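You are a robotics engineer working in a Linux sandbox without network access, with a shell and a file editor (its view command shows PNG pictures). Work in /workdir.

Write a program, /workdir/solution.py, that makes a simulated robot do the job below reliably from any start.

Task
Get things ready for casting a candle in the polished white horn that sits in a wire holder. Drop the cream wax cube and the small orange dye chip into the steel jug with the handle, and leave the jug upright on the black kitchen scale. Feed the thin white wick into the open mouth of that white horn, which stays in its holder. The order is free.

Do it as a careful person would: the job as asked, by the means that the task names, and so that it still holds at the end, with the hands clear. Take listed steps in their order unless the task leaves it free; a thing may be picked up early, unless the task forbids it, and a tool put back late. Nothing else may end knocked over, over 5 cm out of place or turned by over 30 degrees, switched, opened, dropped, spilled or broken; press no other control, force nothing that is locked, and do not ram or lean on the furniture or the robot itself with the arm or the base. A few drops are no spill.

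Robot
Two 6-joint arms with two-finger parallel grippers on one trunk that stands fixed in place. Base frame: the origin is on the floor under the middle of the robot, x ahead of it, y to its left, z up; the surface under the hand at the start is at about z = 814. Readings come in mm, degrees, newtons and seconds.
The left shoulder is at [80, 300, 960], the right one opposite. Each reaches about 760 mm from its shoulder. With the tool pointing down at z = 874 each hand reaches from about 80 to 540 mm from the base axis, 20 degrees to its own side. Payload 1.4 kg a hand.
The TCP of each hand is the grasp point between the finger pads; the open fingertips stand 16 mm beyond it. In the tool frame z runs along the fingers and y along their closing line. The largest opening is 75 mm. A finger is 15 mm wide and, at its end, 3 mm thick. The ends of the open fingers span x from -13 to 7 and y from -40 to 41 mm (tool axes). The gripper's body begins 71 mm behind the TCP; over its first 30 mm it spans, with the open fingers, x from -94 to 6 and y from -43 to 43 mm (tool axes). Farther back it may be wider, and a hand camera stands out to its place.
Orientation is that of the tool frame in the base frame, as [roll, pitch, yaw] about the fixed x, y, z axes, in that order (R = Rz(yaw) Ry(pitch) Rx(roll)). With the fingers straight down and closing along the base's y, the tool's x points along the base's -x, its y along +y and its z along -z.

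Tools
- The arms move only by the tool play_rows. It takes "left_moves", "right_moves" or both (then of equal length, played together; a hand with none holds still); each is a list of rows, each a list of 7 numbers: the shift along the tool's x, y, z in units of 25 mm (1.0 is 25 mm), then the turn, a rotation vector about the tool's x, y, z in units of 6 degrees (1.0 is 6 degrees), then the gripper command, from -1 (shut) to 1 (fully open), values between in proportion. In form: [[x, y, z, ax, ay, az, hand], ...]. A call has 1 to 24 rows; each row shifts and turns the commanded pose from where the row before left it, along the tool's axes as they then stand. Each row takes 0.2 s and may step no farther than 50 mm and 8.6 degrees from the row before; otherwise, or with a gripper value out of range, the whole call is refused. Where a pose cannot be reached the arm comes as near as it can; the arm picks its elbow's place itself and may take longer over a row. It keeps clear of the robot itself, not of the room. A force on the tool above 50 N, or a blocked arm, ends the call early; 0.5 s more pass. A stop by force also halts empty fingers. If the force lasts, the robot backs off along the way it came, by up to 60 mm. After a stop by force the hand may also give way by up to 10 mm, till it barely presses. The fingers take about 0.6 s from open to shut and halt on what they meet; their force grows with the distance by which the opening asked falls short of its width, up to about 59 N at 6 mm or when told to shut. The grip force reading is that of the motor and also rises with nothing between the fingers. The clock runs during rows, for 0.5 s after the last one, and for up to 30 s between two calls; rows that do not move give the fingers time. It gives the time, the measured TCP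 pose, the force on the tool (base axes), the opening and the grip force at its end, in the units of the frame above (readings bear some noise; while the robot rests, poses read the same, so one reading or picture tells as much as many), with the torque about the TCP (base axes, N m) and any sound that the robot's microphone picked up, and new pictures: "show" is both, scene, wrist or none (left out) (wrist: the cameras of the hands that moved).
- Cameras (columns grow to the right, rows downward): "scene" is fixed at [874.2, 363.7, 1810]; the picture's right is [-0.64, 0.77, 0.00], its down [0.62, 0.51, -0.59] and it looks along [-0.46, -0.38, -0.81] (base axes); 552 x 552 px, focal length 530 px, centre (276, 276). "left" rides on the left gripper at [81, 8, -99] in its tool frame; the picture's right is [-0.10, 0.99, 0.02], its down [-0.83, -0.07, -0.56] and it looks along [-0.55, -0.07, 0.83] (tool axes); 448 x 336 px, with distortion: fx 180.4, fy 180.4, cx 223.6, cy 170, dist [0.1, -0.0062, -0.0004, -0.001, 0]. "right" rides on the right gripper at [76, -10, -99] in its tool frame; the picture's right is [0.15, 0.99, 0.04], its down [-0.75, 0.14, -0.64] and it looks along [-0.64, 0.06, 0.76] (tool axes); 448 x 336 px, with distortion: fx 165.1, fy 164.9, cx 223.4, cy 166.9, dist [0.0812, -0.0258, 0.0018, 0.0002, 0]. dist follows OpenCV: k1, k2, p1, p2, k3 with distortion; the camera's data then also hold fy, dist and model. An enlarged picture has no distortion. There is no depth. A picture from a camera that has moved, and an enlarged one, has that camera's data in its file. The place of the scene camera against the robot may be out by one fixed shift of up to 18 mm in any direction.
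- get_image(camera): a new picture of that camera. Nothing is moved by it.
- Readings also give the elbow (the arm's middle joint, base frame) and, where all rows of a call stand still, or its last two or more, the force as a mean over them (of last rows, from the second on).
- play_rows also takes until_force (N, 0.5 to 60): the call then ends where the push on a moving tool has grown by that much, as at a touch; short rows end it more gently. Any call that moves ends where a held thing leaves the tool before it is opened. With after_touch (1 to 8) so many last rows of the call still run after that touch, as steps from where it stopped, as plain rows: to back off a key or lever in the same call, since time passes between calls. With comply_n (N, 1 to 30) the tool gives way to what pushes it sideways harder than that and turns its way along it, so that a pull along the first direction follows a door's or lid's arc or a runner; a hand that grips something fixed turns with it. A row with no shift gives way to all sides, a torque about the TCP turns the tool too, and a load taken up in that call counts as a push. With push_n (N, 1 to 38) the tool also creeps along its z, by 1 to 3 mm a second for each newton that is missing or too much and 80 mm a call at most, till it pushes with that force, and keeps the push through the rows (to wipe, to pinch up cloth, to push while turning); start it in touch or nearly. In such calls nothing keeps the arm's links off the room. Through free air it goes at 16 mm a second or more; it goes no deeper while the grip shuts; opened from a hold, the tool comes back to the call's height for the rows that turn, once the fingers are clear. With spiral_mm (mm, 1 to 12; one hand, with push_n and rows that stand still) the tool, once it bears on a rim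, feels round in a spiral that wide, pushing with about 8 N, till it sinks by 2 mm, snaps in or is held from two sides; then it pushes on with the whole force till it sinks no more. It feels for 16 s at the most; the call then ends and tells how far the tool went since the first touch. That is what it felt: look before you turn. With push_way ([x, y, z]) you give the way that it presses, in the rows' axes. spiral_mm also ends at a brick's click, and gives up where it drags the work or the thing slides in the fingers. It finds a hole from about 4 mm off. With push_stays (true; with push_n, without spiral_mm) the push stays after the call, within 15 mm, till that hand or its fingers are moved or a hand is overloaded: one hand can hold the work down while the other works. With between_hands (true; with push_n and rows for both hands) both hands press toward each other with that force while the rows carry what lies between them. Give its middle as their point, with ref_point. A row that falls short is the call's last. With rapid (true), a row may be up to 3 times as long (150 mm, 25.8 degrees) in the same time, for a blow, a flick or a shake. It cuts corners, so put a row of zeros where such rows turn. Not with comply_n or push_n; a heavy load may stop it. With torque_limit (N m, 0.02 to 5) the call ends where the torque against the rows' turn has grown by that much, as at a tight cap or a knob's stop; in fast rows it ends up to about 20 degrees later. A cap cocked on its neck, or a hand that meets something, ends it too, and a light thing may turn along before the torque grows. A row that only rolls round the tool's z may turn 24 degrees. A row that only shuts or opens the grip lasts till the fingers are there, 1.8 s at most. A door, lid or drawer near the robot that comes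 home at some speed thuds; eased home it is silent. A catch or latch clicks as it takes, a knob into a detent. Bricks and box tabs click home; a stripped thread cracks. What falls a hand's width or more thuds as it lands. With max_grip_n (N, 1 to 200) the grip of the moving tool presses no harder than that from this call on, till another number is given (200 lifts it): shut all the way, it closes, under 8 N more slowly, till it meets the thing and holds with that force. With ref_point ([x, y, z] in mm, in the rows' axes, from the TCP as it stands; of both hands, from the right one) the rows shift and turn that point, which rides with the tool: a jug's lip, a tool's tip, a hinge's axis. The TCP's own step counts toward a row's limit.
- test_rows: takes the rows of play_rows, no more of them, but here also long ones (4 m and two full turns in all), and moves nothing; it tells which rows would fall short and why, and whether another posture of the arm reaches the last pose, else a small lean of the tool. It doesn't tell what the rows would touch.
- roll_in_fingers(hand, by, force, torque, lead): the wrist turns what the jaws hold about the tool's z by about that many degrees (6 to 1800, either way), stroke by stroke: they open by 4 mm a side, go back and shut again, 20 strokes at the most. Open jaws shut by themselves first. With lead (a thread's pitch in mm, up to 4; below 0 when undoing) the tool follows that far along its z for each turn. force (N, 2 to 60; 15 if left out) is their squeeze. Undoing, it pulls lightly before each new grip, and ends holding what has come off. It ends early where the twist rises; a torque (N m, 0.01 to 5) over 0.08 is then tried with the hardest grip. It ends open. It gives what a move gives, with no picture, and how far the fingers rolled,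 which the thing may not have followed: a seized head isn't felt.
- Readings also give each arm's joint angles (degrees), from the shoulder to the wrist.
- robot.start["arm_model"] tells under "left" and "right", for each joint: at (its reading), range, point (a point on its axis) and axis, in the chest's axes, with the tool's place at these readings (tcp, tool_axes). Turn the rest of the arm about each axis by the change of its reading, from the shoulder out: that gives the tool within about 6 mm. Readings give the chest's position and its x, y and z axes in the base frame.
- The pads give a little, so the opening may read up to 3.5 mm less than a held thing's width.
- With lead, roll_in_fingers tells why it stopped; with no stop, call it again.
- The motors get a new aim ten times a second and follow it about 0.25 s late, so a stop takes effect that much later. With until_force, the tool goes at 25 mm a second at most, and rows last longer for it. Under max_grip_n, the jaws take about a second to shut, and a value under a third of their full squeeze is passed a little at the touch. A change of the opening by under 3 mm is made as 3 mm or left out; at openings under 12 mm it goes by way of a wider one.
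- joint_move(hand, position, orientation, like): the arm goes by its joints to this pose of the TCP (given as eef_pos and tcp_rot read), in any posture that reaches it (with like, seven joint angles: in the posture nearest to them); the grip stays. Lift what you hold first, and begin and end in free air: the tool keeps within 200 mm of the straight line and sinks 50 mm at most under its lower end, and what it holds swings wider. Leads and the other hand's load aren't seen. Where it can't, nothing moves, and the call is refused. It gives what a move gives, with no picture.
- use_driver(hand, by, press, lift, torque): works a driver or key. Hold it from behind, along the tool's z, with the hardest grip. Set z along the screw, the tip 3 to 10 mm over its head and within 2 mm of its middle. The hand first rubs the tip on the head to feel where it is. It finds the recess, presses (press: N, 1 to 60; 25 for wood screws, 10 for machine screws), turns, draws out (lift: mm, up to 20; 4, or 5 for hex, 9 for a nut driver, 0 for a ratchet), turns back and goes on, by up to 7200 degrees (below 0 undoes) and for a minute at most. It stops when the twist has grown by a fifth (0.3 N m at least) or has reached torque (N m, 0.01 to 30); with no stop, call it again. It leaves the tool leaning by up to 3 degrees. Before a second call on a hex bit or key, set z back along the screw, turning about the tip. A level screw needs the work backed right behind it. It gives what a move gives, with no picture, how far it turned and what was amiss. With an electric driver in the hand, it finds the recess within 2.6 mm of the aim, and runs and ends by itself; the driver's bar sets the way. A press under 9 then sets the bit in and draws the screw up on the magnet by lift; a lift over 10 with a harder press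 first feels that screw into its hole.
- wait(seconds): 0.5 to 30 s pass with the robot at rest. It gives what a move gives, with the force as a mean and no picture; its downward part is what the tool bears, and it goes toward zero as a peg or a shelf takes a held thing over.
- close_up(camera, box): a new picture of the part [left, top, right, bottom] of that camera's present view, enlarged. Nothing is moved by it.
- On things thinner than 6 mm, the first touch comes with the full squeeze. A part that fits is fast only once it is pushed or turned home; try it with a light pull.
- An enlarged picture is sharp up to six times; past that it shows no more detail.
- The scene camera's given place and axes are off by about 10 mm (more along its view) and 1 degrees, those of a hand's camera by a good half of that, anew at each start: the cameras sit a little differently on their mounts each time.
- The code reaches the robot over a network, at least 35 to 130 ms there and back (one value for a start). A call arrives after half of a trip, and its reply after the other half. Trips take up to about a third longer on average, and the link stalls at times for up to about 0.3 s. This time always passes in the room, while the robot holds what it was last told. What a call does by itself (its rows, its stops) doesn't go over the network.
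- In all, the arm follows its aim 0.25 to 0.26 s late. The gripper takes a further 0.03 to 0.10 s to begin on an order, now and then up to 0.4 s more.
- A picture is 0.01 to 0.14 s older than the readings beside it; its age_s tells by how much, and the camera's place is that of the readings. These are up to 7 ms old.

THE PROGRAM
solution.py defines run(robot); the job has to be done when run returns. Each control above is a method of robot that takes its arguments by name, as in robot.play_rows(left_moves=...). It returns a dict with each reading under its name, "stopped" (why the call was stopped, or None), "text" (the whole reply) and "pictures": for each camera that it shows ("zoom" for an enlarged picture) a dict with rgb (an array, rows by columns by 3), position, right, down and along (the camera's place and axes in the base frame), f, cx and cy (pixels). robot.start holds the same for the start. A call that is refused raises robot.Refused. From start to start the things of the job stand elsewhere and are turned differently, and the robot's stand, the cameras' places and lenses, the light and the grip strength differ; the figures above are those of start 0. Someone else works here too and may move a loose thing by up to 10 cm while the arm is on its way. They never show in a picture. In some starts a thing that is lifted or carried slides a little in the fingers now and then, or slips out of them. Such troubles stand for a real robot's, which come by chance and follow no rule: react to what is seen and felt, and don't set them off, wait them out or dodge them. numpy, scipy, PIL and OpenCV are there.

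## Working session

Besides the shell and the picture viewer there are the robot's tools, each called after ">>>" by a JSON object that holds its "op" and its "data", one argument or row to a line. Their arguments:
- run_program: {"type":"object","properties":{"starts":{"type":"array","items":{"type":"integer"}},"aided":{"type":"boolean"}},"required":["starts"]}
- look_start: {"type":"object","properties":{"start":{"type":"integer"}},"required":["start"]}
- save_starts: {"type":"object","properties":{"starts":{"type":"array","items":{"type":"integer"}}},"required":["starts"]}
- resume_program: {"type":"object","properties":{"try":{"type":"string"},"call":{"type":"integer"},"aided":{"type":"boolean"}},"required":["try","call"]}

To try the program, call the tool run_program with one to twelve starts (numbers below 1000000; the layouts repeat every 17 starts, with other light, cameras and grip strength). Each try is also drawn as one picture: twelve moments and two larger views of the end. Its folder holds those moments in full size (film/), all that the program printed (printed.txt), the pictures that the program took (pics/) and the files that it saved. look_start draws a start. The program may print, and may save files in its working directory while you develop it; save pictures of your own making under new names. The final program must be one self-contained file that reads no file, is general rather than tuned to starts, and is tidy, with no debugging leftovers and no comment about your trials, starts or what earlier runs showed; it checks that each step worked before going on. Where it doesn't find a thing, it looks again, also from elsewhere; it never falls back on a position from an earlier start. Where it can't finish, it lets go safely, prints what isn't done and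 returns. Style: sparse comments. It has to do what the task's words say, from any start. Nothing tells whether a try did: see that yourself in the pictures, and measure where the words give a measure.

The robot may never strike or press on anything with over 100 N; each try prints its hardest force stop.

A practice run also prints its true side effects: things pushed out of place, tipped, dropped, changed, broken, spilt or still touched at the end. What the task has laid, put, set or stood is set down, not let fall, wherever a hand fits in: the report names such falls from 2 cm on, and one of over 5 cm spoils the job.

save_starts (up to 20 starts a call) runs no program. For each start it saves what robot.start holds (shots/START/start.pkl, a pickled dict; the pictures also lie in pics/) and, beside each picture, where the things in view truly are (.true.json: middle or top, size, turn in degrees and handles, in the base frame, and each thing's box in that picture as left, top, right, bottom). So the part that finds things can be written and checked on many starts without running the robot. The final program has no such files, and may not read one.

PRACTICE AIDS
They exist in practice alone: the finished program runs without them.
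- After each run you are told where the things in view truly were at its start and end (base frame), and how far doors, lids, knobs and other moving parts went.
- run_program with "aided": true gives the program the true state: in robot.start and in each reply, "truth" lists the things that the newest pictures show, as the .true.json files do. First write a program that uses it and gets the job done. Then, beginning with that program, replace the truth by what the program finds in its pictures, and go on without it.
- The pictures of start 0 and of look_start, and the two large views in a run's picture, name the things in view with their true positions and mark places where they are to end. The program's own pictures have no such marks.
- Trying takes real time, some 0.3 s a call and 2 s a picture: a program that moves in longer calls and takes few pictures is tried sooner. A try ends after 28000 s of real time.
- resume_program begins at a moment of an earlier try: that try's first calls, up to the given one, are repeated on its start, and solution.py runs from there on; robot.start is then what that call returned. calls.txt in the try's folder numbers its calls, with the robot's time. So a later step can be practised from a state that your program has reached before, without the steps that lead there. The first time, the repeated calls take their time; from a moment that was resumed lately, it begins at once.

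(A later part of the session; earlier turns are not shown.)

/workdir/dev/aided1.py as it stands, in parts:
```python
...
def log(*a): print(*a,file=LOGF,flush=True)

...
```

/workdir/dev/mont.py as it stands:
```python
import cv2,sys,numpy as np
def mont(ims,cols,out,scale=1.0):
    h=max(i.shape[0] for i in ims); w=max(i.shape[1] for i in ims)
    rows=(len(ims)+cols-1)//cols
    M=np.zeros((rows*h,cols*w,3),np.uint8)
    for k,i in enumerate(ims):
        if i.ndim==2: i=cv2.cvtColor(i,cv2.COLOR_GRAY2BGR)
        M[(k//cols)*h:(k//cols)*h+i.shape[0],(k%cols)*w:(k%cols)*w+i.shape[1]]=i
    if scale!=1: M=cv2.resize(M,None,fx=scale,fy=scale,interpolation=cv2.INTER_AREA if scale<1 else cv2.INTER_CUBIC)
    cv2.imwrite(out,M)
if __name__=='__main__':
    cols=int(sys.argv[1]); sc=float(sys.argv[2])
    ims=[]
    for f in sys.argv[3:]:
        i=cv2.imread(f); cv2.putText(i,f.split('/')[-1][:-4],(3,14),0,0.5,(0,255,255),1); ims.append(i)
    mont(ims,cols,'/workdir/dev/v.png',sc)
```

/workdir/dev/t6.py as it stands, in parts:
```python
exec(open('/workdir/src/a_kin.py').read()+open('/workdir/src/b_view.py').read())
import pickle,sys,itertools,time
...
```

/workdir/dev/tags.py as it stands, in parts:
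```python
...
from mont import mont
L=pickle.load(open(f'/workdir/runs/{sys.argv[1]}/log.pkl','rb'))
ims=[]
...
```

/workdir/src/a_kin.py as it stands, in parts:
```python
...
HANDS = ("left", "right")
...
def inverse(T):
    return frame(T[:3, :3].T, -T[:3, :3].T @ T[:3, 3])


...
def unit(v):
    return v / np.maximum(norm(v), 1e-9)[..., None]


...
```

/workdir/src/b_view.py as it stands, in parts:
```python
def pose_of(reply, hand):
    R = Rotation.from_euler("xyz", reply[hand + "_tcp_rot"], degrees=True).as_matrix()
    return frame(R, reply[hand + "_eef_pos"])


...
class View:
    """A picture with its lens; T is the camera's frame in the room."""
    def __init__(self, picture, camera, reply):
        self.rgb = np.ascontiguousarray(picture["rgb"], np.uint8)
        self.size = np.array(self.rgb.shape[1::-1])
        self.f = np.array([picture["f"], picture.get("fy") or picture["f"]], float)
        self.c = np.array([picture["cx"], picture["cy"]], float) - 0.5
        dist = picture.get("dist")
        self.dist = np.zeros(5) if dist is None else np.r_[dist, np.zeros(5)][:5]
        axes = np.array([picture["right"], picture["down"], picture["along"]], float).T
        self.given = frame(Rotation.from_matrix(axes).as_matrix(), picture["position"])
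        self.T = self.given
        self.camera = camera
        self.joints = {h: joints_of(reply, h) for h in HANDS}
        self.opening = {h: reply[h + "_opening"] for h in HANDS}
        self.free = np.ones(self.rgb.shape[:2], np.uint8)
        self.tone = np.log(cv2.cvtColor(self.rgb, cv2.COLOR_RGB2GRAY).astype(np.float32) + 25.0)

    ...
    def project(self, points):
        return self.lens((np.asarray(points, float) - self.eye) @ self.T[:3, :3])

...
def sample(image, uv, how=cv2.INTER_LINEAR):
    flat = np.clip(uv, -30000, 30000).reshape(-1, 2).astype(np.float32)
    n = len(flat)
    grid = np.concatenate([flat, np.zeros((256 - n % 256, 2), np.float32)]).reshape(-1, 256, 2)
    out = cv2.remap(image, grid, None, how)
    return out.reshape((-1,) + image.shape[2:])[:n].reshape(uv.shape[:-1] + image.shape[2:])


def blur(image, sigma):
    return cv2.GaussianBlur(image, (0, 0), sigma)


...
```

>>> {"op": "run_program", "data": {
  "starts": [0,1,2,3,4,5,6,8,9,10,11,15],
  "aided": true
}}

```text
start 0: the program ran to its end; ended at 138 s after 154 calls; force stops 0; side effects: none; picture: runs/005_start0/film.png
truly, at the start (base frame, mm): wax cube middle [528.0, -94.0, 827.0], turned 95.0 degrees; big wax jug middle [381.0, 222.0, 877.0], turned 32.0 degrees; dye chip middle [354.0, 27.0, 819.0], turned -167.0 degrees; kitchen scale pan top [498.0, -264.0, 832.0], turned -66.0 degrees; tabbed wick middle [586.0, -122.0, 866.0], turned -102.0 degrees; polished horn middle [755.0, -25.0, 953.0], turned -14.0 degrees; kitchen scale tare button middle [429.0, -352.0, 833.0], slid to -0.0 (shut 0.0, open 2.0); kitchen scale middle [482.0, -271.0, 823.0], turned -66.0 degrees; dye tray middle [527.0, 173.0, 818.0], turned -126.0 degrees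; stirring stick middle [565.0, 486.0, 817.0], turned -68.0 degrees; slotted wick bar middle [623.0, -326.0, 817.0], turned -87.0 degrees; slotted wick bar middle [613.0, -207.0, 817.0], turned -82.0 degrees; lighter button middle [661.0, -301.0, 837.0], slid to -0.0 (shut 0.0, open 6.0); lighter safety slide middle [663.0, -274.0, 836.0], slid to -0.0 (shut 0.0, open 6.0); long lighter middle [661.0, -316.0, 824.0], turned -93.0 degrees; wax tray middle [723.0, 156.0, 823.0], turned -91.0 degrees
truly, at the end (base frame, mm): wax cube middle [479.0, -249.0, 851.0], turned -80.0 degrees; big wax jug middle [511.0, -275.0, 895.0], turned -27.0 degrees; dye chip middle [491.0, -273.0, 841.0], turned -165.0 degrees; kitchen scale pan top [498.0, -264.0, 832.0], turned -66.0 degrees; tabbed wick middle [666.0, -12.0, 999.0], turned -86.0 degrees; polished horn middle [755.0, -25.0, 953.0], turned -14.0 degrees; kitchen scale tare button middle [429.0, -352.0, 833.0], slid to -0.0 (shut 0.0, open 2.0); kitchen scale middle [482.0, -271.0, 823.0], turned -66.0 degrees; dye tray middle [527.0, 173.0, 818.0], turned -126.0 degrees; stirring stick middle [565.0, 486.0, 817.0], turned -68.0 degrees; slotted wick bar middle [623.0, -326.0, 817.0], turned -87.0 degrees; cow horn middle [401.0, -665.0, 832.0], turned -99.0 degrees; slotted wick bar middle [613.0, -207.0, 817.0], turned -82.0 degrees; lighter button middle [661.0, -301.0, 837.0], slid to -0.0 (shut 0.0, open 6.0)
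truly, parts that move: kitchen scale tare button slides from 0 (shut) to 2 (open) mm: -0 at the start, -0 to -0 on the way, -0 at the end; lighter button slides from 0 (shut) to 6 (open) mm: -0 at the start, -0 to -0 on the way, -0 at the end; lighter safety slide slides from 0 (shut) to 6 (open) mm: -0 at the start, -0 to -0 on the way, -0 at the end

start 1: the program ran to its end; ended at 188 s after 208 calls; force stops 0; side effects: scale was pushed out of place; picture: runs/005_start1/film.png
truly, at the start (base frame, mm): wax cube middle [475.0, -39.0, 847.0], turned -13.0 degrees; big wax jug middle [395.0, 144.0, 898.0], turned 136.0 degrees; dye chip middle [514.0, 41.0, 839.0], turned -120.0 degrees; kitchen scale pan top [402.0, -294.0, 852.0], turned -105.0 degrees; tabbed wick middle [541.0, -162.0, 887.0], turned -101.0 degrees; polished horn middle [746.0, -120.0, 975.0], turned -16.0 degrees; kitchen scale middle [385.0, -289.0, 843.0], turned -105.0 degrees; kitchen scale tare button middle [291.0, -320.0, 853.0], slid to -0.0 (shut 0.0, open 2.0); slotted wick bar middle [554.0, -252.0, 837.0], turned 87.0 degrees; slotted wick bar middle [535.0, -404.0, 837.0], turned -67.0 degrees; funnel middle [485.0, 339.0, 895.0], turned -89.0 degrees; lighter button middle [594.0, -294.0, 858.0], slid to -0.0 (shut 0.0, open 6.0); lighter safety slide middle [597.0, -267.0, 856.0], slid to -0.0 (shut 0.0, open 6.0); long lighter middle [592.0, -309.0, 844.0], turned -96.0 degrees; candle snuffer middle [643.0, -352.0, 852.0], turned -96.0 degrees; dye tray middle [565.0, 205.0, 838.0], turned -85.0 degrees
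truly, at the end (base frame, mm): big wax jug middle [419.0, -250.0, 898.0], turned 125.0 degrees; dye chip middle [455.0, -246.0, 844.0], turned -168.0 degrees; kitchen scale pan top [372.0, -385.0, 852.0], turned -118.0 degrees; polished horn middle [746.0, -120.0, 975.0], turned -16.0 degrees; funnel middle [485.0, 339.0, 895.0], turned -89.0 degrees; kitchen scale middle [356.0, -377.0, 843.0], turned -118.0 degrees; kitchen scale tare button middle [257.0, -385.0, 853.0], slid to -0.0 (shut 0.0, open 2.0); oil bottle cap middle [439.0, -577.0, 974.0], turned 146.0 degrees; linseed oil bottle middle [439.0, -577.0, 906.0], turned 146.0 degrees; slotted wick bar middle [535.0, -404.0, 837.0], turned -67.0 degrees; slotted wick bar middle [554.0, -252.0, 837.0], turned 87.0 degrees; lighter button middle [594.0, -294.0, 858.0], slid to -0.0 (shut 0.0, open 6.0); lighter safety slide middle [597.0, -267.0, 856.0], slid to -0.0 (shut 0.0, open 6.0); dye tray middle [565.0, 205.0, 838.0], turned -85.0 degrees; long lighter middle [592.0, -309.0, 844.0], turned -96.0 degrees; candle snuffer middle [643.0, -352.0, 852.0], turned -96.0 degrees
truly, parts that move: kitchen scale tare button slides from 0 (shut) to 2 (open) mm: -0 at the start, -0 to -0 on the way, -0 at the end; lighter button slides from 0 (shut) to 6 (open) mm: -0 at the start, -0 to -0 on the way, -0 at the end; lighter safety slide slides from 0 (shut) to 6 (open) mm: -0 at the start, -0 to -0 on the way, -0 at the end

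start 2: the program ran to its end; ended at 140 s after 148 calls; force stops 0; side effects: none; picture: runs/005_start2/film.png
truly, at the start (base frame, mm): wax cube middle [480.0, 32.0, 806.0], turned 11.0 degrees; big wax jug middle [406.0, 165.0, 855.0], turned -52.0 degrees; dye chip middle [380.0, 43.0, 798.0], turned -122.0 degrees; kitchen scale pan top [435.0, -207.0, 810.0], turned -108.0 degrees; tabbed wick middle [541.0, -120.0, 844.0], turned -104.0 degrees; polished horn middle [710.0, -55.0, 929.0], turned -18.0 degrees; kitchen scale tare button middle [327.0, -226.0, 811.0], slid to -0.0 (shut 0.0, open 2.0); kitchen scale middle [419.0, -202.0, 802.0], turned -108.0 degrees; linseed oil bottle middle [416.0, -438.0, 863.0], turned -5.0 degrees; oil bottle cap middle [416.0, -438.0, 927.0], turned -5.0 degrees; funnel middle [446.0, 420.0, 852.0], turned -159.0 degrees; slotted wick bar middle [535.0, -369.0, 796.0], turned -78.0 degrees; slotted wick bar middle [554.0, -193.0, 796.0], turned -94.0 degrees; dye tray middle [566.0, 218.0, 797.0], turned -144.0 degrees; lighter button middle [601.0, -236.0, 816.0], slid to -0.0 (shut 0.0, open 6.0); lighter safety slide middle [604.0, -210.0, 815.0], slid to -0.0 (shut 0.0, open 6.0)
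truly, at the end (base frame, mm): wax cube middle [420.0, -214.0, 827.0], turned -106.0 degrees; big wax jug middle [408.0, -218.0, 872.0], turned -145.0 degrees; dye chip middle [422.0, -203.0, 844.0], turned 161.0 degrees; kitchen scale pan top [435.0, -207.0, 810.0], turned -108.0 degrees; tabbed wick middle [623.0, -33.0, 974.0], turned -82.0 degrees; polished horn middle [710.0, -56.0, 929.0], turned -19.0 degrees; oil bottle cap middle [416.0, -438.0, 927.0], turned -5.0 degrees; linseed oil bottle middle [416.0, -438.0, 863.0], turned -5.0 degrees; kitchen scale tare button middle [327.0, -226.0, 811.0], slid to -0.0 (shut 0.0, open 2.0); funnel middle [446.0, 420.0, 852.0], turned -159.0 degrees; kitchen scale middle [419.0, -202.0, 802.0], turned -108.0 degrees; slotted wick bar middle [535.0, -369.0, 796.0], turned -78.0 degrees; cow horn middle [263.0, -590.0, 811.0], turned -110.0 degrees; lighter button middle [601.0, -236.0, 816.0], slid to -0.0 (shut 0.0, open 6.0); slotted wick bar middle [554.0, -193.0, 796.0], turned -94.0 degrees; dye tray middle [566.0, 218.0, 797.0], turned -144.0 degrees
truly, parts that move: kitchen scale tare button slides from 0 (shut) to 2 (open) mm: -0 at the start, -0 to -0 on the way, -0 at the end; lighter button slides from 0 (shut) to 6 (open) mm: -0 at the start, -0 to -0 on the way, -0 at the end; lighter safety slide slides from 0 (shut) to 6 (open) mm: -0 at the start, -0 to -0 on the way, -0 at the end

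start 3: the program ran to its end; ended at 140 s after 148 calls; force stops 0; side effects: none; picture: runs/005_start3/film.png
truly, at the start (base frame, mm): wax cube middle [456.0, 29.0, 822.0], turned 132.0 degrees; big wax jug middle [485.0, 202.0, 872.0], turned 120.0 degrees; dye chip middle [417.0, -78.0, 814.0], turned -69.0 degrees; kitchen scale pan top [441.0, -218.0, 826.0], turned -113.0 degrees; tabbed wick middle [583.0, -91.0, 860.0], turned -112.0 degrees; polished horn middle [780.0, -58.0, 946.0], turned -20.0 degrees; kitchen scale middle [425.0, -211.0, 818.0], turned -113.0 degrees; kitchen scale tare button middle [330.0, -227.0, 827.0], slid to -0.0 (shut 0.0, open 2.0); slotted wick bar middle [562.0, -315.0, 812.0], turned -116.0 degrees; funnel middle [484.0, -492.0, 869.0], turned 111.0 degrees; lighter button middle [626.0, -271.0, 832.0], slid to -0.0 (shut 0.0, open 6.0); slotted wick bar middle [591.0, -189.0, 812.0], turned -94.0 degrees; dye tray middle [611.0, 232.0, 813.0], turned -62.0 degrees; lighter safety slide middle [629.0, -245.0, 831.0], slid to -0.0 (shut 0.0, open 6.0); long lighter middle [624.0, -286.0, 819.0], turned -96.0 degrees; cow horn middle [297.0, -593.0, 827.0], turned -110.0 degrees
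truly, at the end (base frame, mm): big wax jug middle [451.0, -195.0, 889.0], turned 97.0 degrees; kitchen scale pan top [441.0, -218.0, 826.0], turned -113.0 degrees; tabbed wick middle [583.0, -91.0, 860.0], turned -112.0 degrees; polished horn middle [780.0, -58.0, 946.0], turned -20.0 degrees; kitchen scale tare button middle [330.0, -227.0, 827.0], slid to -0.0 (shut 0.0, open 2.0); kitchen scale middle [425.0, -211.0, 818.0], turned -113.0 degrees; funnel middle [484.0, -492.0, 869.0], turned 111.0 degrees; cow horn middle [297.0, -593.0, 827.0], turned -110.0 degrees; slotted wick bar middle [562.0, -315.0, 812.0], turned -116.0 degrees; dye tray middle [611.0, 232.0, 813.0], turned -62.0 degrees; lighter button middle [626.0, -271.0, 832.0], slid to -0.0 (shut 0.0, open 6.0); lighter safety slide middle [629.0, -245.0, 831.0], slid to -0.0 (shut 0.0, open 6.0)
truly, parts that move: kitchen scale tare button slides from 0 (shut) to 2 (open) mm: -0 at the start, -0 to -0 on the way, -0 at the end; lighter button slides from 0 (shut) to 6 (open) mm: -0 at the start, -0 to -0 on the way, -0 at the end; lighter safety slide slides from 0 (shut) to 6 (open) mm: -0 at the start, -0 to -0 on the way, -0 at the end

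start 4: the program ran to its end; ended at 138 s after 145 calls; force stops 0; side effects: jug big tipped; picture: runs/005_start4/film.png
truly, at the start (base frame, mm): wax cube middle [316.0, 60.0, 804.0], turned -157.0 degrees; big wax jug middle [411.0, 139.0, 853.0], turned 112.0 degrees; dye chip middle [387.0, -34.0, 796.0], turned -10.0 degrees; kitchen scale pan top [452.0, -161.0, 808.0], turned -65.0 degrees; tabbed wick middle [573.0, -42.0, 841.0], turned -98.0 degrees; polished horn middle [727.0, 61.0, 926.0], turned 12.0 degrees; kitchen scale tare button middle [386.0, -248.0, 809.0], slid to -0.0 (shut 0.0, open 2.0); kitchen scale middle [437.0, -168.0, 800.0], turned -65.0 degrees; dye tray middle [530.0, 208.0, 795.0], turned -108.0 degrees; funnel middle [551.0, -451.0, 849.0], turned -80.0 degrees; slotted wick bar middle [594.0, -259.0, 794.0], turned -71.0 degrees; cow horn middle [395.0, -560.0, 809.0], turned -98.0 degrees; lighter button middle [635.0, -174.0, 814.0], slid to -0.0 (shut 0.0, open 6.0); slotted wick bar middle [589.0, -111.0, 794.0], turned -81.0 degrees; lighter safety slide middle [632.0, -148.0, 812.0], slid to -0.0 (shut 0.0, open 6.0); long lighter middle [637.0, -188.0, 801.0], turned -84.0 degrees
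truly, at the end (base frame, mm): wax cube middle [371.0, 127.0, 804.0], turned -112.0 degrees; big wax jug middle [504.0, 134.0, 838.0], turned -3.0 degrees; dye chip middle [483.0, 128.0, 881.0], turned -21.0 degrees; kitchen scale pan top [452.0, -161.0, 808.0], turned -65.0 degrees; tabbed wick middle [638.0, 44.0, 970.0], turned -81.0 degrees; polished horn middle [727.0, 61.0, 926.0], turned 12.0 degrees; kitchen scale tare button middle [386.0, -248.0, 809.0], slid to -0.0 (shut 0.0, open 2.0); kitchen scale middle [437.0, -168.0, 800.0], turned -65.0 degrees; cow horn middle [395.0, -560.0, 809.0], turned -98.0 degrees; funnel middle [551.0, -451.0, 849.0], turned -80.0 degrees; dye tray middle [541.0, 210.0, 795.0], turned -100.0 degrees; slotted wick bar middle [594.0, -259.0, 794.0], turned -71.0 degrees
truly, parts that move: kitchen scale tare button slides from 0 (shut) to 2 (open) mm: -0 at the start, -0 to -0 on the way, -0 at the end; lighter button slides from 0 (shut) to 6 (open) mm: -0 at the start, -0 to -0 on the way, -0 at the end; lighter safety slide slides from 0 (shut) to 6 (open) mm: -0 at the start, -0 to -0 on the way, -0 at the end

start 5: the program ran to its end; ended at 134 s after 144 calls; force stops 0; side effects: none; picture: runs/005_start5/film.png
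truly, at the start (base frame, mm): wax cube middle [407.0, 34.0, 790.0], turned -170.0 degrees; big wax jug middle [357.0, 267.0, 839.0], turned -151.0 degrees; dye chip middle [443.0, 209.0, 782.0], turned -175.0 degrees; kitchen scale pan top [483.0, -78.0, 794.0], turned -84.0 degrees; tabbed wick middle [584.0, 18.0, 827.0], turned -82.0 degrees; polished horn middle [742.0, 103.0, 911.0], turned 22.0 degrees; dye tray middle [523.0, 279.0, 781.0], turned -25.0 degrees; cow horn middle [423.0, -505.0, 795.0], turned -97.0 degrees; kitchen scale tare button middle [393.0, -138.0, 795.0], slid to -0.0 (shut 0.0, open 2.0); wax tray middle [693.0, 331.0, 786.0], turned -83.0 degrees; slotted wick bar middle [583.0, -225.0, 780.0], turned -114.0 degrees; funnel middle [401.0, 501.0, 835.0], turned -108.0 degrees; kitchen scale middle [467.0, -80.0, 786.0], turned -84.0 degrees; stirring stick middle [521.0, 595.0, 780.0], turned -86.0 degrees; oak horn stand middle [738.0, 101.0, 868.0], turned 22.0 degrees; lighter button middle [658.0, -117.0, 800.0], slid to -0.0 (shut 0.0, open 6.0)
truly, at the end (base frame, mm): big wax jug middle [448.0, -52.0, 855.0], turned 170.0 degrees; kitchen scale pan top [483.0, -78.0, 794.0], turned -84.0 degrees; tabbed wick middle [656.0, 76.0, 956.0], turned -64.0 degrees; polished horn middle [741.0, 104.0, 911.0], turned 23.0 degrees; funnel middle [401.0, 501.0, 835.0], turned -108.0 degrees; cow horn middle [423.0, -505.0, 795.0], turned -97.0 degrees; dye tray middle [523.0, 279.0, 781.0], turned -25.0 degrees; kitchen scale tare button middle [393.0, -138.0, 795.0], slid to -0.0 (shut 0.0, open 2.0)
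truly, parts that move: kitchen scale tare button slides from 0 (shut) to 2 (open) mm: -0 at the start, -0 to -0 on the way, -0 at the end; lighter button slides from 0 (shut) to 6 (open) mm: -0 at the start, -0 to -0 on the way, -0 at the end; lighter safety slide slides from 0 (shut) to 6 (open) mm: -0 at the start, -0 to -0 on the way, -0 at the end

start 6: the program ran to its end; ended at 138 s after 149 calls; force stops 0; side effects: none; picture: runs/005_start6/film.png
truly, at the start (base frame, mm): wax cube middle [327.0, 52.0, 832.0], turned -39.0 degrees; big wax jug middle [389.0, 206.0, 883.0], turned -8.0 degrees; dye chip middle [548.0, 71.0, 824.0], turned 115.0 degrees; kitchen scale pan top [438.0, -173.0, 837.0], turned -99.0 degrees; tabbed wick middle [586.0, -28.0, 871.0], turned -104.0 degrees; polished horn middle [734.0, 56.0, 959.0], turned -9.0 degrees; dye tray middle [534.0, 254.0, 823.0], turned -63.0 degrees; linseed oil bottle middle [439.0, 387.0, 890.0], turned -172.0 degrees; kitchen scale tare button middle [331.0, -209.0, 838.0], slid to -0.0 (shut 0.0, open 2.0); oil bottle cap middle [439.0, 387.0, 957.0], turned -172.0 degrees; kitchen scale middle [421.0, -170.0, 828.0], turned -99.0 degrees; funnel middle [506.0, -413.0, 879.0], turned -63.0 degrees; slotted wick bar middle [559.0, -274.0, 822.0], turned -140.0 degrees; wax tray middle [691.0, 329.0, 828.0], turned -65.0 degrees; cow horn middle [362.0, -574.0, 837.0], turned -101.0 degrees; lighter button middle [633.0, -186.0, 842.0], slid to -0.0 (shut 0.0, open 6.0)
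truly, at the end (base frame, mm): big wax jug middle [383.0, 131.0, 883.0], turned -18.0 degrees; kitchen scale pan top [438.0, -173.0, 837.0], turned -99.0 degrees; polished horn middle [734.0, 56.0, 959.0], turned -9.0 degrees; oil bottle cap middle [439.0, 387.0, 957.0], turned -172.0 degrees; linseed oil bottle middle [439.0, 387.0, 890.0], turned -172.0 degrees; kitchen scale tare button middle [331.0, -209.0, 838.0], slid to -0.0 (shut 0.0, open 2.0); funnel middle [506.0, -413.0, 879.0], turned -63.0 degrees; kitchen scale middle [421.0, -170.0, 828.0], turned -99.0 degrees; cow horn middle [362.0, -574.0, 837.0], turned -101.0 degrees; dye tray middle [534.0, 254.0, 823.0], turned -63.0 degrees; slotted wick bar middle [559.0, -274.0, 822.0], turned -140.0 degrees; lighter button middle [633.0, -186.0, 842.0], slid to -0.0 (shut 0.0, open 6.0)
truly, parts that move: kitchen scale tare button slides from 0 (shut) to 2 (open) mm: -0 at the start, -0 to -0 on the way, -0 at the end; lighter button slides from 0 (shut) to 6 (open) mm: -0 at the start, -0 to -0 on the way, -0 at the end; lighter safety slide slides from 0 (shut) to 6 (open) mm: -0 at the start, -0 to -0 on the way, -0 at the end

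start 8: the program ran to its end; ended at 135 s after 147 calls; force stops 0; side effects: none; picture: runs/005_start8/film.png
truly, at the start (base frame, mm): wax cube middle [370.0, -62.0, 831.0], turned -24.0 degrees; big wax jug middle [474.0, 279.0, 881.0], turned -68.0 degrees; dye chip middle [483.0, -28.0, 823.0], turned -12.0 degrees; kitchen scale pan top [449.0, -205.0, 836.0], turned -97.0 degrees; tabbed wick middle [570.0, -59.0, 870.0], turned -92.0 degrees; polished horn middle [773.0, 29.0, 957.0], turned -4.0 degrees; kitchen scale tare button middle [344.0, -245.0, 837.0], slid to -0.0 (shut 0.0, open 2.0); kitchen scale middle [432.0, -203.0, 827.0], turned -97.0 degrees; slotted wick bar middle [584.0, -323.0, 821.0], turned -133.0 degrees; slotted wick bar middle [581.0, -147.0, 821.0], turned 102.0 degrees; cow horn middle [367.0, -595.0, 836.0], turned -102.0 degrees; dye tray middle [564.0, 232.0, 822.0], turned -93.0 degrees; lighter button middle [674.0, -193.0, 842.0], slid to -0.0 (shut 0.0, open 6.0); lighter safety slide middle [677.0, -166.0, 840.0], slid to -0.0 (shut 0.0, open 6.0); long lighter middle [672.0, -207.0, 828.0], turned -97.0 degrees; linseed oil bottle middle [568.0, 113.0, 889.0], turned -59.0 degrees
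truly, at the end (base frame, mm): big wax jug middle [460.0, -213.0, 899.0], turned -86.0 degrees; kitchen scale pan top [449.0, -205.0, 836.0], turned -97.0 degrees; tabbed wick middle [680.0, 41.0, 1002.0], turned -81.0 degrees; polished horn middle [772.0, 29.0, 957.0], turned -5.0 degrees; kitchen scale middle [432.0, -203.0, 827.0], turned -97.0 degrees; oil bottle cap middle [568.0, 113.0, 955.0], turned -59.0 degrees; cow horn middle [367.0, -595.0, 836.0], turned -102.0 degrees; dye tray middle [564.0, 232.0, 822.0], turned -93.0 degrees; slotted wick bar middle [584.0, -323.0, 821.0], turned -133.0 degrees; linseed oil bottle middle [568.0, 113.0, 889.0], turned -59.0 degrees; slotted wick bar middle [581.0, -147.0, 821.0], turned 102.0 degrees
truly, parts that move: kitchen scale tare button slides from 0 (shut) to 2 (open) mm: -0 at the start, -0 to -0 on the way, -0 at the end; lighter button slides from 0 (shut) to 6 (open) mm: -0 at the start, -0 to -0 on the way, -0 at the end; lighter safety slide slides from 0 (shut) to 6 (open) mm: -0 at the start, -0 to -0 on the way, -0 at the end

start 9: the program ran to its end; ended at 140 s after 145 calls; force stops 0; side effects: none; picture: runs/005_start9/film.png
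truly, at the start (base frame, mm): wax cube middle [529.0, -270.0, 798.0], turned -150.0 degrees; big wax jug middle [653.0, -99.0, 847.0], turned 60.0 degrees; dye chip middle [534.0, -218.0, 791.0], turned 137.0 degrees; kitchen scale pan top [452.0, -434.0, 803.0], turned -112.0 degrees; tabbed wick middle [607.0, -405.0, 836.0], turned -130.0 degrees; polished horn middle [793.0, -470.0, 920.0], turned -22.0 degrees; kitchen scale middle [437.0, -428.0, 795.0], turned -112.0 degrees; kitchen scale tare button middle [344.0, -445.0, 804.0], slid to -0.0 (shut 0.0, open 2.0); slotted wick bar middle [581.0, -472.0, 789.0], turned -127.0 degrees; oil bottle cap middle [682.0, -315.0, 919.0], turned -168.0 degrees; linseed oil bottle middle [682.0, -315.0, 855.0], turned -168.0 degrees; slotted wick bar middle [507.0, -561.0, 789.0], turned -132.0 degrees; lighter safety slide middle [585.0, -528.0, 807.0], slid to -0.0 (shut 0.0, open 6.0); long lighter middle [559.0, -559.0, 796.0], turned -130.0 degrees; lighter button middle [568.0, -548.0, 809.0], slid to -0.0 (shut 0.0, open 6.0); candle snuffer middle [626.0, -582.0, 803.0], turned -137.0 degrees
truly, at the end (base frame, mm): wax cube middle [469.0, -447.0, 819.0], turned 70.0 degrees; big wax jug middle [472.0, -434.0, 864.0], turned 2.0 degrees; polished horn middle [793.0, -470.0, 920.0], turned -22.0 degrees; kitchen scale tare button middle [344.0, -445.0, 804.0], slid to -0.0 (shut 0.0, open 2.0); kitchen scale middle [437.0, -428.0, 795.0], turned -112.0 degrees; oil bottle cap middle [682.0, -315.0, 919.0], turned -168.0 degrees
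truly, parts that move: kitchen scale tare button slides from 0 (shut) to 2 (open) mm: -0 at the start, -0 to -0 on the way, -0 at the end; lighter safety slide slides from 0 (shut) to 6 (open) mm: -0 at the start, -0 to -0 on the way, -0 at the end; lighter button slides from 0 (shut) to 6 (open) mm: -0 at the start, -0 to -0 on the way, -0 at the end

start 10: the program ran to its end; ended at 130 s after 147 calls; force stops 0; side effects: none; picture: runs/005_start10/film.png
truly, at the start (base frame, mm): wax cube middle [508.0, 1.0, 816.0], turned -99.0 degrees; big wax jug middle [412.0, 298.0, 866.0], turned -147.0 degrees; dye chip middle [353.0, 79.0, 808.0], turned 170.0 degrees; kitchen scale pan top [445.0, -186.0, 820.0], turned -80.0 degrees; tabbed wick middle [578.0, -64.0, 854.0], turned -95.0 degrees; polished horn middle [740.0, 13.0, 941.0], turned 22.0 degrees; kitchen scale tare button middle [357.0, -254.0, 821.0], slid to -0.0 (shut 0.0, open 2.0); kitchen scale middle [428.0, -189.0, 812.0], turned -80.0 degrees; linseed oil bottle middle [533.0, -443.0, 873.0], turned -68.0 degrees; oil bottle cap middle [533.0, -443.0, 939.0], turned -68.0 degrees; slotted wick bar middle [592.0, -272.0, 806.0], turned -82.0 degrees; cow horn middle [350.0, -581.0, 821.0], turned -102.0 degrees; slotted wick bar middle [565.0, -137.0, 806.0], turned 109.0 degrees; lighter button middle [621.0, -203.0, 826.0], slid to -0.0 (shut 0.0, open 6.0); dye tray middle [532.0, 221.0, 807.0], turned -57.0 degrees; funnel middle [397.0, 546.0, 863.0], turned -6.0 degrees
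truly, at the end (base frame, mm): big wax jug middle [425.0, -184.0, 883.0], turned 158.0 degrees; tabbed wick middle [655.0, -24.0, 986.0], turned -86.0 degrees; polished horn middle [740.0, 13.0, 941.0], turned 22.0 degrees; oil bottle cap middle [533.0, -443.0, 939.0], turned -68.0 degrees; linseed oil bottle middle [533.0, -443.0, 873.0], turned -68.0 degrees; kitchen scale middle [428.0, -189.0, 812.0], turned -80.0 degrees; cow horn middle [350.0, -581.0, 821.0], turned -102.0 degrees; funnel middle [397.0, 546.0, 863.0], turned -6.0 degrees; dye tray middle [532.0, 221.0, 807.0], turned -57.0 degrees; slotted wick bar middle [592.0, -272.0, 806.0], turned -82.0 degrees; lighter button middle [621.0, -203.0, 826.0], slid to -0.0 (shut 0.0, open 6.0)
truly, parts that move: kitchen scale tare button slides from 0 (shut) to 2 (open) mm: -0 at the start, -0 to -0 on the way, -0 at the end; lighter button slides from 0 (shut) to 6 (open) mm: -0 at the start, -0 to -0 on the way, -0 at the end; lighter safety slide slides from 0 (shut) to 6 (open) mm: -0 at the start, -0 to -0 on the way, -0 at the end; right hot plate heat dial turns from 210 (shut) to 0 (open) degrees: 210 at the start, 210 to 210 on the way, 210 at the end

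start 11: the program ran to its end; ended at 131 s after 147 calls; force stops 0; side effects: none; picture: runs/005_start11/film.png
truly, at the start (base frame, mm): wax cube middle [471.0, 41.0, 819.0], turned 21.0 degrees; big wax jug middle [372.0, 222.0, 869.0], turned 124.0 degrees; dye chip middle [420.0, 132.0, 811.0], turned 52.0 degrees; kitchen scale pan top [445.0, -138.0, 823.0], turned -86.0 degrees; tabbed wick middle [558.0, -23.0, 858.0], turned -81.0 degrees; polished horn middle [704.0, 78.0, 944.0], turned -8.0 degrees; dye tray middle [479.0, 305.0, 810.0], turned -99.0 degrees; kitchen scale tare button middle [350.0, -197.0, 824.0], slid to -0.0 (shut 0.0, open 2.0); kitchen scale middle [428.0, -139.0, 815.0], turned -86.0 degrees; slotted wick bar middle [555.0, -268.0, 809.0], turned -98.0 degrees; wax tray middle [688.0, 275.0, 815.0], turned -75.0 degrees; cow horn middle [346.0, -562.0, 824.0], turned -99.0 degrees; lighter button middle [605.0, -173.0, 829.0], slid to -0.0 (shut 0.0, open 6.0); lighter safety slide middle [603.0, -146.0, 828.0], slid to -0.0 (shut 0.0, open 6.0); slotted wick bar middle [560.0, -107.0, 809.0], turned -83.0 degrees; long lighter middle [606.0, -187.0, 816.0], turned -86.0 degrees
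truly, at the end (base frame, mm): big wax jug middle [448.0, -110.0, 886.0], turned 97.0 degrees; kitchen scale pan top [445.0, -138.0, 823.0], turned -86.0 degrees; tabbed wick middle [613.0, 98.0, 990.0], turned -57.0 degrees; polished horn middle [703.0, 79.0, 944.0], turned -8.0 degrees; kitchen scale tare button middle [350.0, -197.0, 824.0], slid to -0.0 (shut 0.0, open 2.0); dye tray middle [479.0, 305.0, 810.0], turned -99.0 degrees; cow horn middle [346.0, -562.0, 824.0], turned -99.0 degrees; kitchen scale middle [428.0, -139.0, 815.0], turned -86.0 degrees; slotted wick bar middle [555.0, -268.0, 809.0], turned -98.0 degrees; lighter button middle [605.0, -173.0, 829.0], slid to -0.0 (shut 0.0, open 6.0); lighter safety slide middle [603.0, -146.0, 828.0], slid to -0.0 (shut 0.0, open 6.0)
truly, parts that move: kitchen scale tare button slides from 0 (shut) to 2 (open) mm: -0 at the start, -0 to -0 on the way, -0 at the end; lighter button slides from 0 (shut) to 6 (open) mm: -0 at the start, -0 to -0 on the way, -0 at the end; lighter safety slide slides from 0 (shut) to 6 (open) mm: -0 at the start, -0 to -0 on the way, -0 at the end

start 15: the program ran to its end; ended at 139 s after 147 calls; force stops 0; side effects: none; picture: runs/005_start15/film.png
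truly, at the start (base frame, mm): wax cube middle [341.0, 73.0, 805.0], turned -149.0 degrees; big wax jug middle [435.0, 187.0, 855.0], turned 131.0 degrees; dye chip middle [417.0, -47.0, 798.0], turned -7.0 degrees; kitchen scale pan top [433.0, -200.0, 810.0], turned -110.0 degrees; tabbed wick middle [545.0, -83.0, 844.0], turned -91.0 degrees; polished horn middle [736.0, -64.0, 930.0], turned 8.0 degrees; kitchen scale tare button middle [323.0, -215.0, 811.0], slid to -0.0 (shut 0.0, open 2.0); kitchen scale middle [417.0, -194.0, 802.0], turned -110.0 degrees; slotted wick bar middle [533.0, -301.0, 795.0], turned -98.0 degrees; lighter button middle [578.0, -256.0, 816.0], slid to -0.0 (shut 0.0, open 6.0); dye tray middle [570.0, 229.0, 797.0], turned -98.0 degrees; lighter safety slide middle [581.0, -230.0, 814.0], slid to -0.0 (shut 0.0, open 6.0); slotted wick bar middle [546.0, -184.0, 795.0], turned -93.0 degrees; long lighter middle [576.0, -271.0, 802.0], turned -96.0 degrees; candle snuffer middle [631.0, -267.0, 810.0], turned -93.0 degrees; cow horn middle [255.0, -589.0, 811.0], turned -110.0 degrees
truly, at the end (base frame, mm): big wax jug middle [437.0, -170.0, 872.0], turned 93.0 degrees; kitchen scale pan top [433.0, -200.0, 810.0], turned -110.0 degrees; tabbed wick middle [645.0, -78.0, 975.0], turned -117.0 degrees; polished horn middle [736.0, -64.0, 930.0], turned 8.0 degrees; kitchen scale middle [417.0, -194.0, 802.0], turned -110.0 degrees; slotted wick bar middle [533.0, -301.0, 795.0], turned -98.0 degrees; cow horn middle [255.0, -589.0, 811.0], turned -110.0 degrees; lighter button middle [578.0, -256.0, 816.0], slid to -0.0 (shut 0.0, open 6.0); lighter safety slide middle [581.0, -230.0, 814.0], slid to -0.0 (shut 0.0,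 open 6.0); long lighter middle [576.0, -271.0, 802.0], turned -96.0 degrees; dye tray middle [570.0, 229.0, 797.0], turned -98.0 degrees; slotted wick bar middle [546.0, -184.0, 795.0], turned -93.0 degrees
truly, parts that move: kitchen scale tare button slides from 0 (shut) to 2 (open) mm: -0 at the start, -0 to -0 on the way, -0 at the end; lighter button slides from 0 (shut) to 6 (open) mm: -0 at the start, -0 to -0 on the way, -0 at the end; lighter safety slide slides from 0 (shut) to 6 (open) mm: -0 at the start, -0 to -0 on the way, -0 at the end
```

```bash
cd /workdir; grep -E "ERR|MOVED|LOST|!!|skip" runs/005*/log.txt | grep -v "\['heard: thud'\]" | cut -c10-220
```

```text
start0/log.txt:skip wax cube
start1/log.txt:LOST
start1/log.txt:LOST
start1/log.txt:LOST
start6/log.txt:   !! stopped in row 10 (left hand): the held thing left the tool; the commanded pose is now the measured one ['stopped in row 10 (left hand): the held thing left the tool; the commanded pose is n
```

```bash
cd /workdir; f(){ grep -v "settle" runs/005_start$1/log.txt | sed 's/\.0//g; s/  */ /g' | cut -c1-125 | uniq; }; echo S1; f 1 | sed -n '/^wax cube/,/LOST/p' | head -10;  f 1 | sed -n '/^jug/,/down12/p'; echo S3; f 3 | head -4; echo S4; f 4 | grep -A30 -m1 "^wax cube" | grep -E "jug|chip left" | head -5; echo S6; f 6 | sed -n '/^jug/,/down20/p'
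```

```text
S1
wax cube left tilt 26
 T wax cube [475, -39, 847] -13 0 [834, 859] [29, 29, 25]
 T wax cube [475, -39, 847] -13 0 [834, 860] [29, 29, 25]
at 51.6 left pos [472.8 -44. 860.6] lag [ -0.5 -15.9 26.5] F [2.2, -6.4, 8.5] open 52.9 0
jaws 0 54 left pos [474.3 -39.9 860.3] lag [ 1. -11.8 26.2] F [-5.1, 2.5, 5.6] open 24.8 19
lift 56.7 left pos [472.2 -37.6 971.3] lag [0.6 0.6 3.9] F [-3.9, 2.7, -0.4] open 24.8 18.9
 T wax cube [477, -22, 956] -15 91 [941, 972] [29, 29, 25]
overjug 59.8 left pos [ 410.4 127.1 1036.2] lag [ 0.7 -1.8 -1.5] F [8.2, -4.5, 4.8] open 24.8 19.7
 T wax cube [420, 131, 1025] -29 89 [1007, 1043] [29, 29, 25]
 T big wax jug [395, 144, 898] 136 0 [834, 963] [146, 100, 128]
jug left 65
 T big wax jug [395, 145, 898] 136 0 [834, 963] [146, 100, 128]
 T big wax jug [399, 147, 898] 135 0 [834, 963] [146, 100, 128]
jaws 0 134.1 left pos [431.7 162.5 980. ] lag [ 27. -17.2 71. ] F [-2.4, 0.4, 12.8] open 13 50.7
 T big wax jug [403, 156, 898] 134 0 [834, 963] [146, 100, 128]
lift20 137.1 left pos [430.3 167.4 983.9] lag [6.8 1.3 6.4] F [0.9, 1, -0.7] open 6.2 50.7
 T big wax jug [402, 149, 899] 152 1 [834, 965] [146, 100, 128]
lift55 139.1 left pos [415.5 171.3 986. ] lag [ -8. 5.2 -26.5] F [1.6, 0.3, -5.2] open 5.7 51.1
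qlag [ 0.1 1.4 1.5 1.9 -0.6 0.9] [-17.3 -16.7 133.9 -1.9 7.8 3.7]
 T big wax jug [379, 152, 905] 154 6 [832, 977] [146, 100, 128]
carried 146.7 left pos [ 451.1 -241. 997.4] lag [ 18.4 29. -22.1] F [-3.8, 10.9, -3.6] open 5.9 50.4
qlag [ 1.5 0. 0.8 4.6 -4.1 2.9] [-56. 54.3 38.8 22. 3.7 1.7]
 T big wax jug [419, -218, 907] 124 9 [831, 984] [146, 100, 128]
down20 149 left pos [ 451.3 -257.6 992.3] lag [18.6 12.4 -2.2] F [8.4, -9.6, 4.6] open 5.7 51.3
down12 149.9 left pos [ 451.2 -260.5 990.7] lag [18.5 9.5 4.2] F [6.3, -4.7, 2.5] open 5.7 51.3
S3
 T tabbed wick [583, -91, 860] -112 0 [809, 912] [14, 13, 102]
jaws 0 24.9 right pos [581.4 -91.6 900.8] lag [-0.2 1.4 4.1] F [-0.7, 0.6, 1] open 0 35.2
 T tabbed wick [583, -92, 861] -112 1 [809, 912] [14, 13, 102]
lift 26.9 right pos [577.3 -91.7 947.8] lag [ -1.8 0.9 -10.8] F [1.7, 0.3, -2.7] open 0 34.9
S4
overjug 65.3 left pos [477. 134.2 981.7] lag [-2.1 -1.7 3. ] F [4.8, -1.2, 2] open 27.4 15.9
 T big wax jug [503, 134, 838] -3 94 [773, 904] [139, 95, 122]
 T big wax jug [503, 134, 838] -3 94 [773, 904] [139, 95, 122]
dye chip left tilt 8
overjug 94.1 left pos [478.3 134.2 982.2] lag [-0.8 -1.7 3.5] F [-7.6, 3, -3.5] open 13.3 16.3
S6
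jug left 45
 T big wax jug [389, 206, 883] -8 0 [819, 946] [144, 99, 127]
jaws 0 105.5 left pos [373.3 248. 940.8] lag [-1.6 0.1 -1.5] F [-2.9, 0.5, 1] open 4.8 51.4
 T big wax jug [385, 203, 884] -13 2 [819, 949] [144, 99, 127]
lift20 107.2 left pos [362.2 248.8 944. ] lag [-11.3 1.7 -18.2] F [-0.5, 0.9, -5.5] open 4.8 50.3
 T big wax jug [370, 206, 885] -13 4 [815, 955] [144, 99, 127]
lift55 109.2 left pos [358.9 249.5 974.2] lag [-14.6 2.4 -23. ] F [-2, 0.7, -8.4] open 4.8 51
qlag [-0.3 1.1 1.9 2.2 -0.7 0.2] [ -7. -20.3 126.1 29.6 6.7 6.7]
 T big wax jug [365, 207, 914] -13 6 [843, 986] [144, 99, 127]
 !! stopped in row 10 (left hand): the held thing left the tool; the commanded pose is now the measured one ['stopped in row 
carried 112.4 left pos [400.3 128.5 997.3] lag [ 0. -0. -0.] F [0.3, -0.1, -0.3] open 0 39.2
qlag [ 0. 0. 0. -0. -0. -0.] [-26.4 -5.8 114.8 26.6 0.9 0.6]
 T big wax jug [383, 131, 883] -18 0 [819, 946] [144, 99, 127]
down20 126 left pos [ 467.4 -143.7 984.5] lag [2.1 2.1 4.3] F [-2.5, 2.9, -0.1] open 0 39.6
```

```bash
cd /workdir
cat > dev/t9.py <<'E'
exec(open('/workdir/src/a_kin.py').read()+open('/workdir/src/b_view.py').read())
import pickle,sys,glob
sys.path.insert(0,'/workdir/dev')
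from mont import mont
np.set_printoptions(precision=1,suppress=True,linewidth=200)
Z=np.array([14,8,0,-8,-18,-30,-42,-52.])
thick=np.array([2,3,4.2,5.5,9.5,14.5,19.5,22.5]); back=np.array([-7,-11,-16,-22,-30,-40,-50,-58.])
def outline(op,thick,back):
    z=np.r_[np.arange(14,-8,-2.),np.arange(-8,-52,-3.)]
    P=[];Q=[]
    for s in(1,-1):
        for f,o in((lambda z:np.c_[np.full(len(z),7),s*(op/2+np.interp(-z,-Z,thick)),z],s),(lambda z:np.c_[np.interp(-z,-Z,back),np.full(len(z),s*op/2),z],-s)):
            zz=z if o==s else z[2:]
            P.append(f(zz));Q.append(f(zz)+o*(f(zz+.5)-f(zz-.5)))
        tip=np.array([[7,s*(op/2+.7),16]]*8); P.append(tip);Q.append(tip+[0,-1,0])
    return np.vstack(P),np.vstack(Q)
data=[]
for run in sorted(glob.glob('/workdir/runs/00[345]_*')):
    L=pickle.load(open(run+'/log.pkl','rb'))
    for h in HANDS:
        G={}
        for p in L:
            if p['cam']==h and not p['box'] and p['tag'] in('survey','home','cal'):
                v=View(p,h,p['now']); C=inverse(pose_of(p['now'],h))@v.T; t=blur(v.tone,0.8)
                g=np.dstack([cv2.Sobel(t,-1,1,0),cv2.Sobel(t,-1,0,1)])/8; g=g/np.sqrt(blur((g*g).sum(2),3)+0.02**2)[...,None]
                G.setdefault(round(p['now'][h+'_opening']/19),[]).append((g,p['now'][h+'_opening']))
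        v.T=C; data.append((run[-11:],h,v,C,[(np.mean([a[1] for a in g]),np.mean([a[0] for a in g],0)) for g in G.values()]))
def score(d,t,thick,back,sm=0):
    _,h,v,C,G=d; tot=0
    for op,g in G:
        P,Q=outline(op,thick,back); v.T=C
        tn=unit(v.project(Q)-v.project(P)); n=np.c_[-tn[:,1],tn[:,0]]
        tot=tot+(sample(blur(g,sm) if sm else g,v.project(P-np.asarray(t)[...,None,:]),cv2.INTER_CUBIC)*n).sum(-1).mean(-1)
    return tot/len(G)
def fit(d,thick,back):
    t=np.zeros(3)
    for st,n,sm in[(2,7,1.5),(.6,4,0),(.15,4,0)]:
        c=t+np.stack(np.meshgrid(*[np.arange(-n,n+1)*st]*3),-1).reshape(-1,3); s=score(d,c,thick,back,sm); t=c[s.argmax()]
    return t,s.max()
for it in range(7):
    use=data[:6] if it<6 else data
    F=[fit(d,thick,back) for d in use]
    print(it,np.mean([f[1] for f in F]),np.mean([f[0] for f in F],0),np.std([f[0] for f in F],0),thick,back)
    for arr,st in((thick,.15),(back,1.)):
        for k in range(len(Z)):
            o=arr[k]; sc=[]
            for e in np.arange(-6,7)*st:
                arr[k]=o+e; sc.append(np.mean([score(d,f[0],thick,back) for d,f in zip(use,F)]))
            arr[k]=o+(np.argmax(sc)-6)*st
print(thick,back)
F=[fit(d,thick,back) for d in data]
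print([(d[0][-2:],d[1][0],f[0].round(1).tolist(),round(f[1],2)) for d,f in zip(data,F)].__repr__().replace('np.float64',''))
ims=[]
for d,f in list(zip(data,F))[6:10]:
    v=d[2]; v.T=d[3]; im=cv2.resize(v.rgb[...,::-1],None,fx=3,fy=3,interpolation=cv2.INTER_CUBIC)
    for u in v.project(outline(75,thick,back)[0]-f[0]): cv2.circle(im,tuple((u*3+1).round().astype(int)),1,(0,255,0),-1)
    ims.append(im[380:900,250:1100])
mont(ims,2,'/workdir/dev/v.png',0.8)
E
python3 dev/t9.py
```

```text
0 1.0507340251260697 [-3.2 -1.4  4.9] [2.9 3.1 5. ] [ 2.   3.   4.2  5.5  9.5 14.5 19.5 22.5] [ -7. -11. -16. -22. -30. -40. -50. -58.]
1 1.1181788059391595 [-3.2 -1.4  5.4] [2.8 3.2 4.9] [ 2.1  3.1  4.5  5.8  9.3 14.5 19.8 23.1] [-11. -15. -21. -25. -31. -38. -50. -63.]
2 1.12226067095332 [-3.3 -1.4  5.5] [2.8 3.2 4.9] [ 2.1  3.1  4.5  6.   9.5 14.5 19.8 23.2] [ -9. -15. -21. -26. -32. -38. -51. -66.]
3 1.1226061384476778 [-3.3 -1.4  5.6] [2.8 3.2 4.9] [ 2.1  3.1  4.5  6.   9.7 14.5 19.8 23.2] [-10. -15. -21. -26. -32. -39. -51. -68.]
4 1.1231612973861373 [-3.2 -1.4  5.6] [2.8 3.2 4.9] [ 2.1  3.1  4.5  6.   9.7 14.7 19.8 23.2] [-10. -15. -21. -26. -32. -39. -50. -69.]
5 1.12371615069904 [-3.2 -1.4  5.6] [2.9 3.2 5. ] [ 2.1  3.1  4.7  6.   9.7 14.7 19.8 23.4] [ -9. -15. -21. -26. -32. -39. -50. -68.]
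6 1.2987124095197935 [-1.5  0.   5.2] [4.3 3.6 5.8] [ 2.1  3.1  4.7  6.   9.7 14.7 19.9 23.2] [ -9. -15. -21. -25. -32. -39. -50. -68.]
[ 2.1  3.3  4.7  6.   9.7 14.7 19.9 23.1] [ -7. -14. -21. -25. -32. -39. -49. -62.]
[('t0', 'l', [-0.4, -3.2, 2.4], (1.17)), ('t0', 'r', [-2.6, -2.4, 6.2], (1.07)), ('t5', 'l', [-7.1, -4.4, 8.0], (1.11)), ('t5', 'r', [-3.7, -4.4, 6.0], (1.09)), ('t9', 'l', [-5.4, 3.8, 12.2], (1.06)), ('t9', 'r', [1.2, 2.2, -3.6], (1.23)), ('13', 'l', [-5.8, -7.7, 10.6], (1.5)), ('13', 'r', [-3.1, 1.4, -2.4], (1.3)), ('t7', 'l', [-7.5, -1.4, 17.0], (1.08)), ('t7', 'r', [-1.4, 4.3, 11.2], (1.45)), ('t0', 'l', [-0.4, -3.4, 1.8], (1.43)), ('t0', 'r', [-2.3, -2.4, 6.0], (1.21)), ('t1', 'l', [-1.7, 3.2, 0.2], (1.35)), ('t1', 'r', [6.6, -4.9, 3.2], (1.23)), ('10', 'l', [-5.2, -0.9, 5.2], (1.41)), ('10', 'r', [-4.0, 5.2, 1.2], (1.37)), ('11', 'l', [4.0, -2.2, -1.7], (1.26)), ('11', 'r', [3.0, -0.3, 7.6], (1.35)), ('15', 'l', [-3.4, 0.3, 15.8], (1.5)), ('15', 'r', [1.2, -2.6, 4.2], (1.37)), ('t2', 'l', [4.8, -1.4, -2.8], (1.44)), ('t2', 'r', [6.6, -0.8, -2.4], (1.2)), ('t3', 'l', [3.8, 2.3, 1.1], (1.36)), ('t3', 'r', [6.0, 5.1, -4.8], (1.3)), ('t4', 'l', [-2.8, 2.4, -0.1], (1.37)), ('t4', 'r', [2.0, 6.0, 12.2], (1.26)), ('t5', 'l', [-7.1, -4.9, 8.2], (1.4)), ('t5', 'r', [-3.2, -4.2, 5.9], (1.5)), ('t6', 'l', [-11.8, -1.4, 8.2], (1.33)), ('t6', 'r', [-1.2, 2.4, 11.9], (1.45)), ('t8', 'l', [-2.3, 5.2, 7.6], (1.26)), ('t8', 'r', [-1.1, 3.2, 4.2], (1.25)), ('t9', 'l', [-4.9, 4.0, 11.5], (1.28)), ('t9', 'r', [1.8, 2.3, -4.3], (1.36))]
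```

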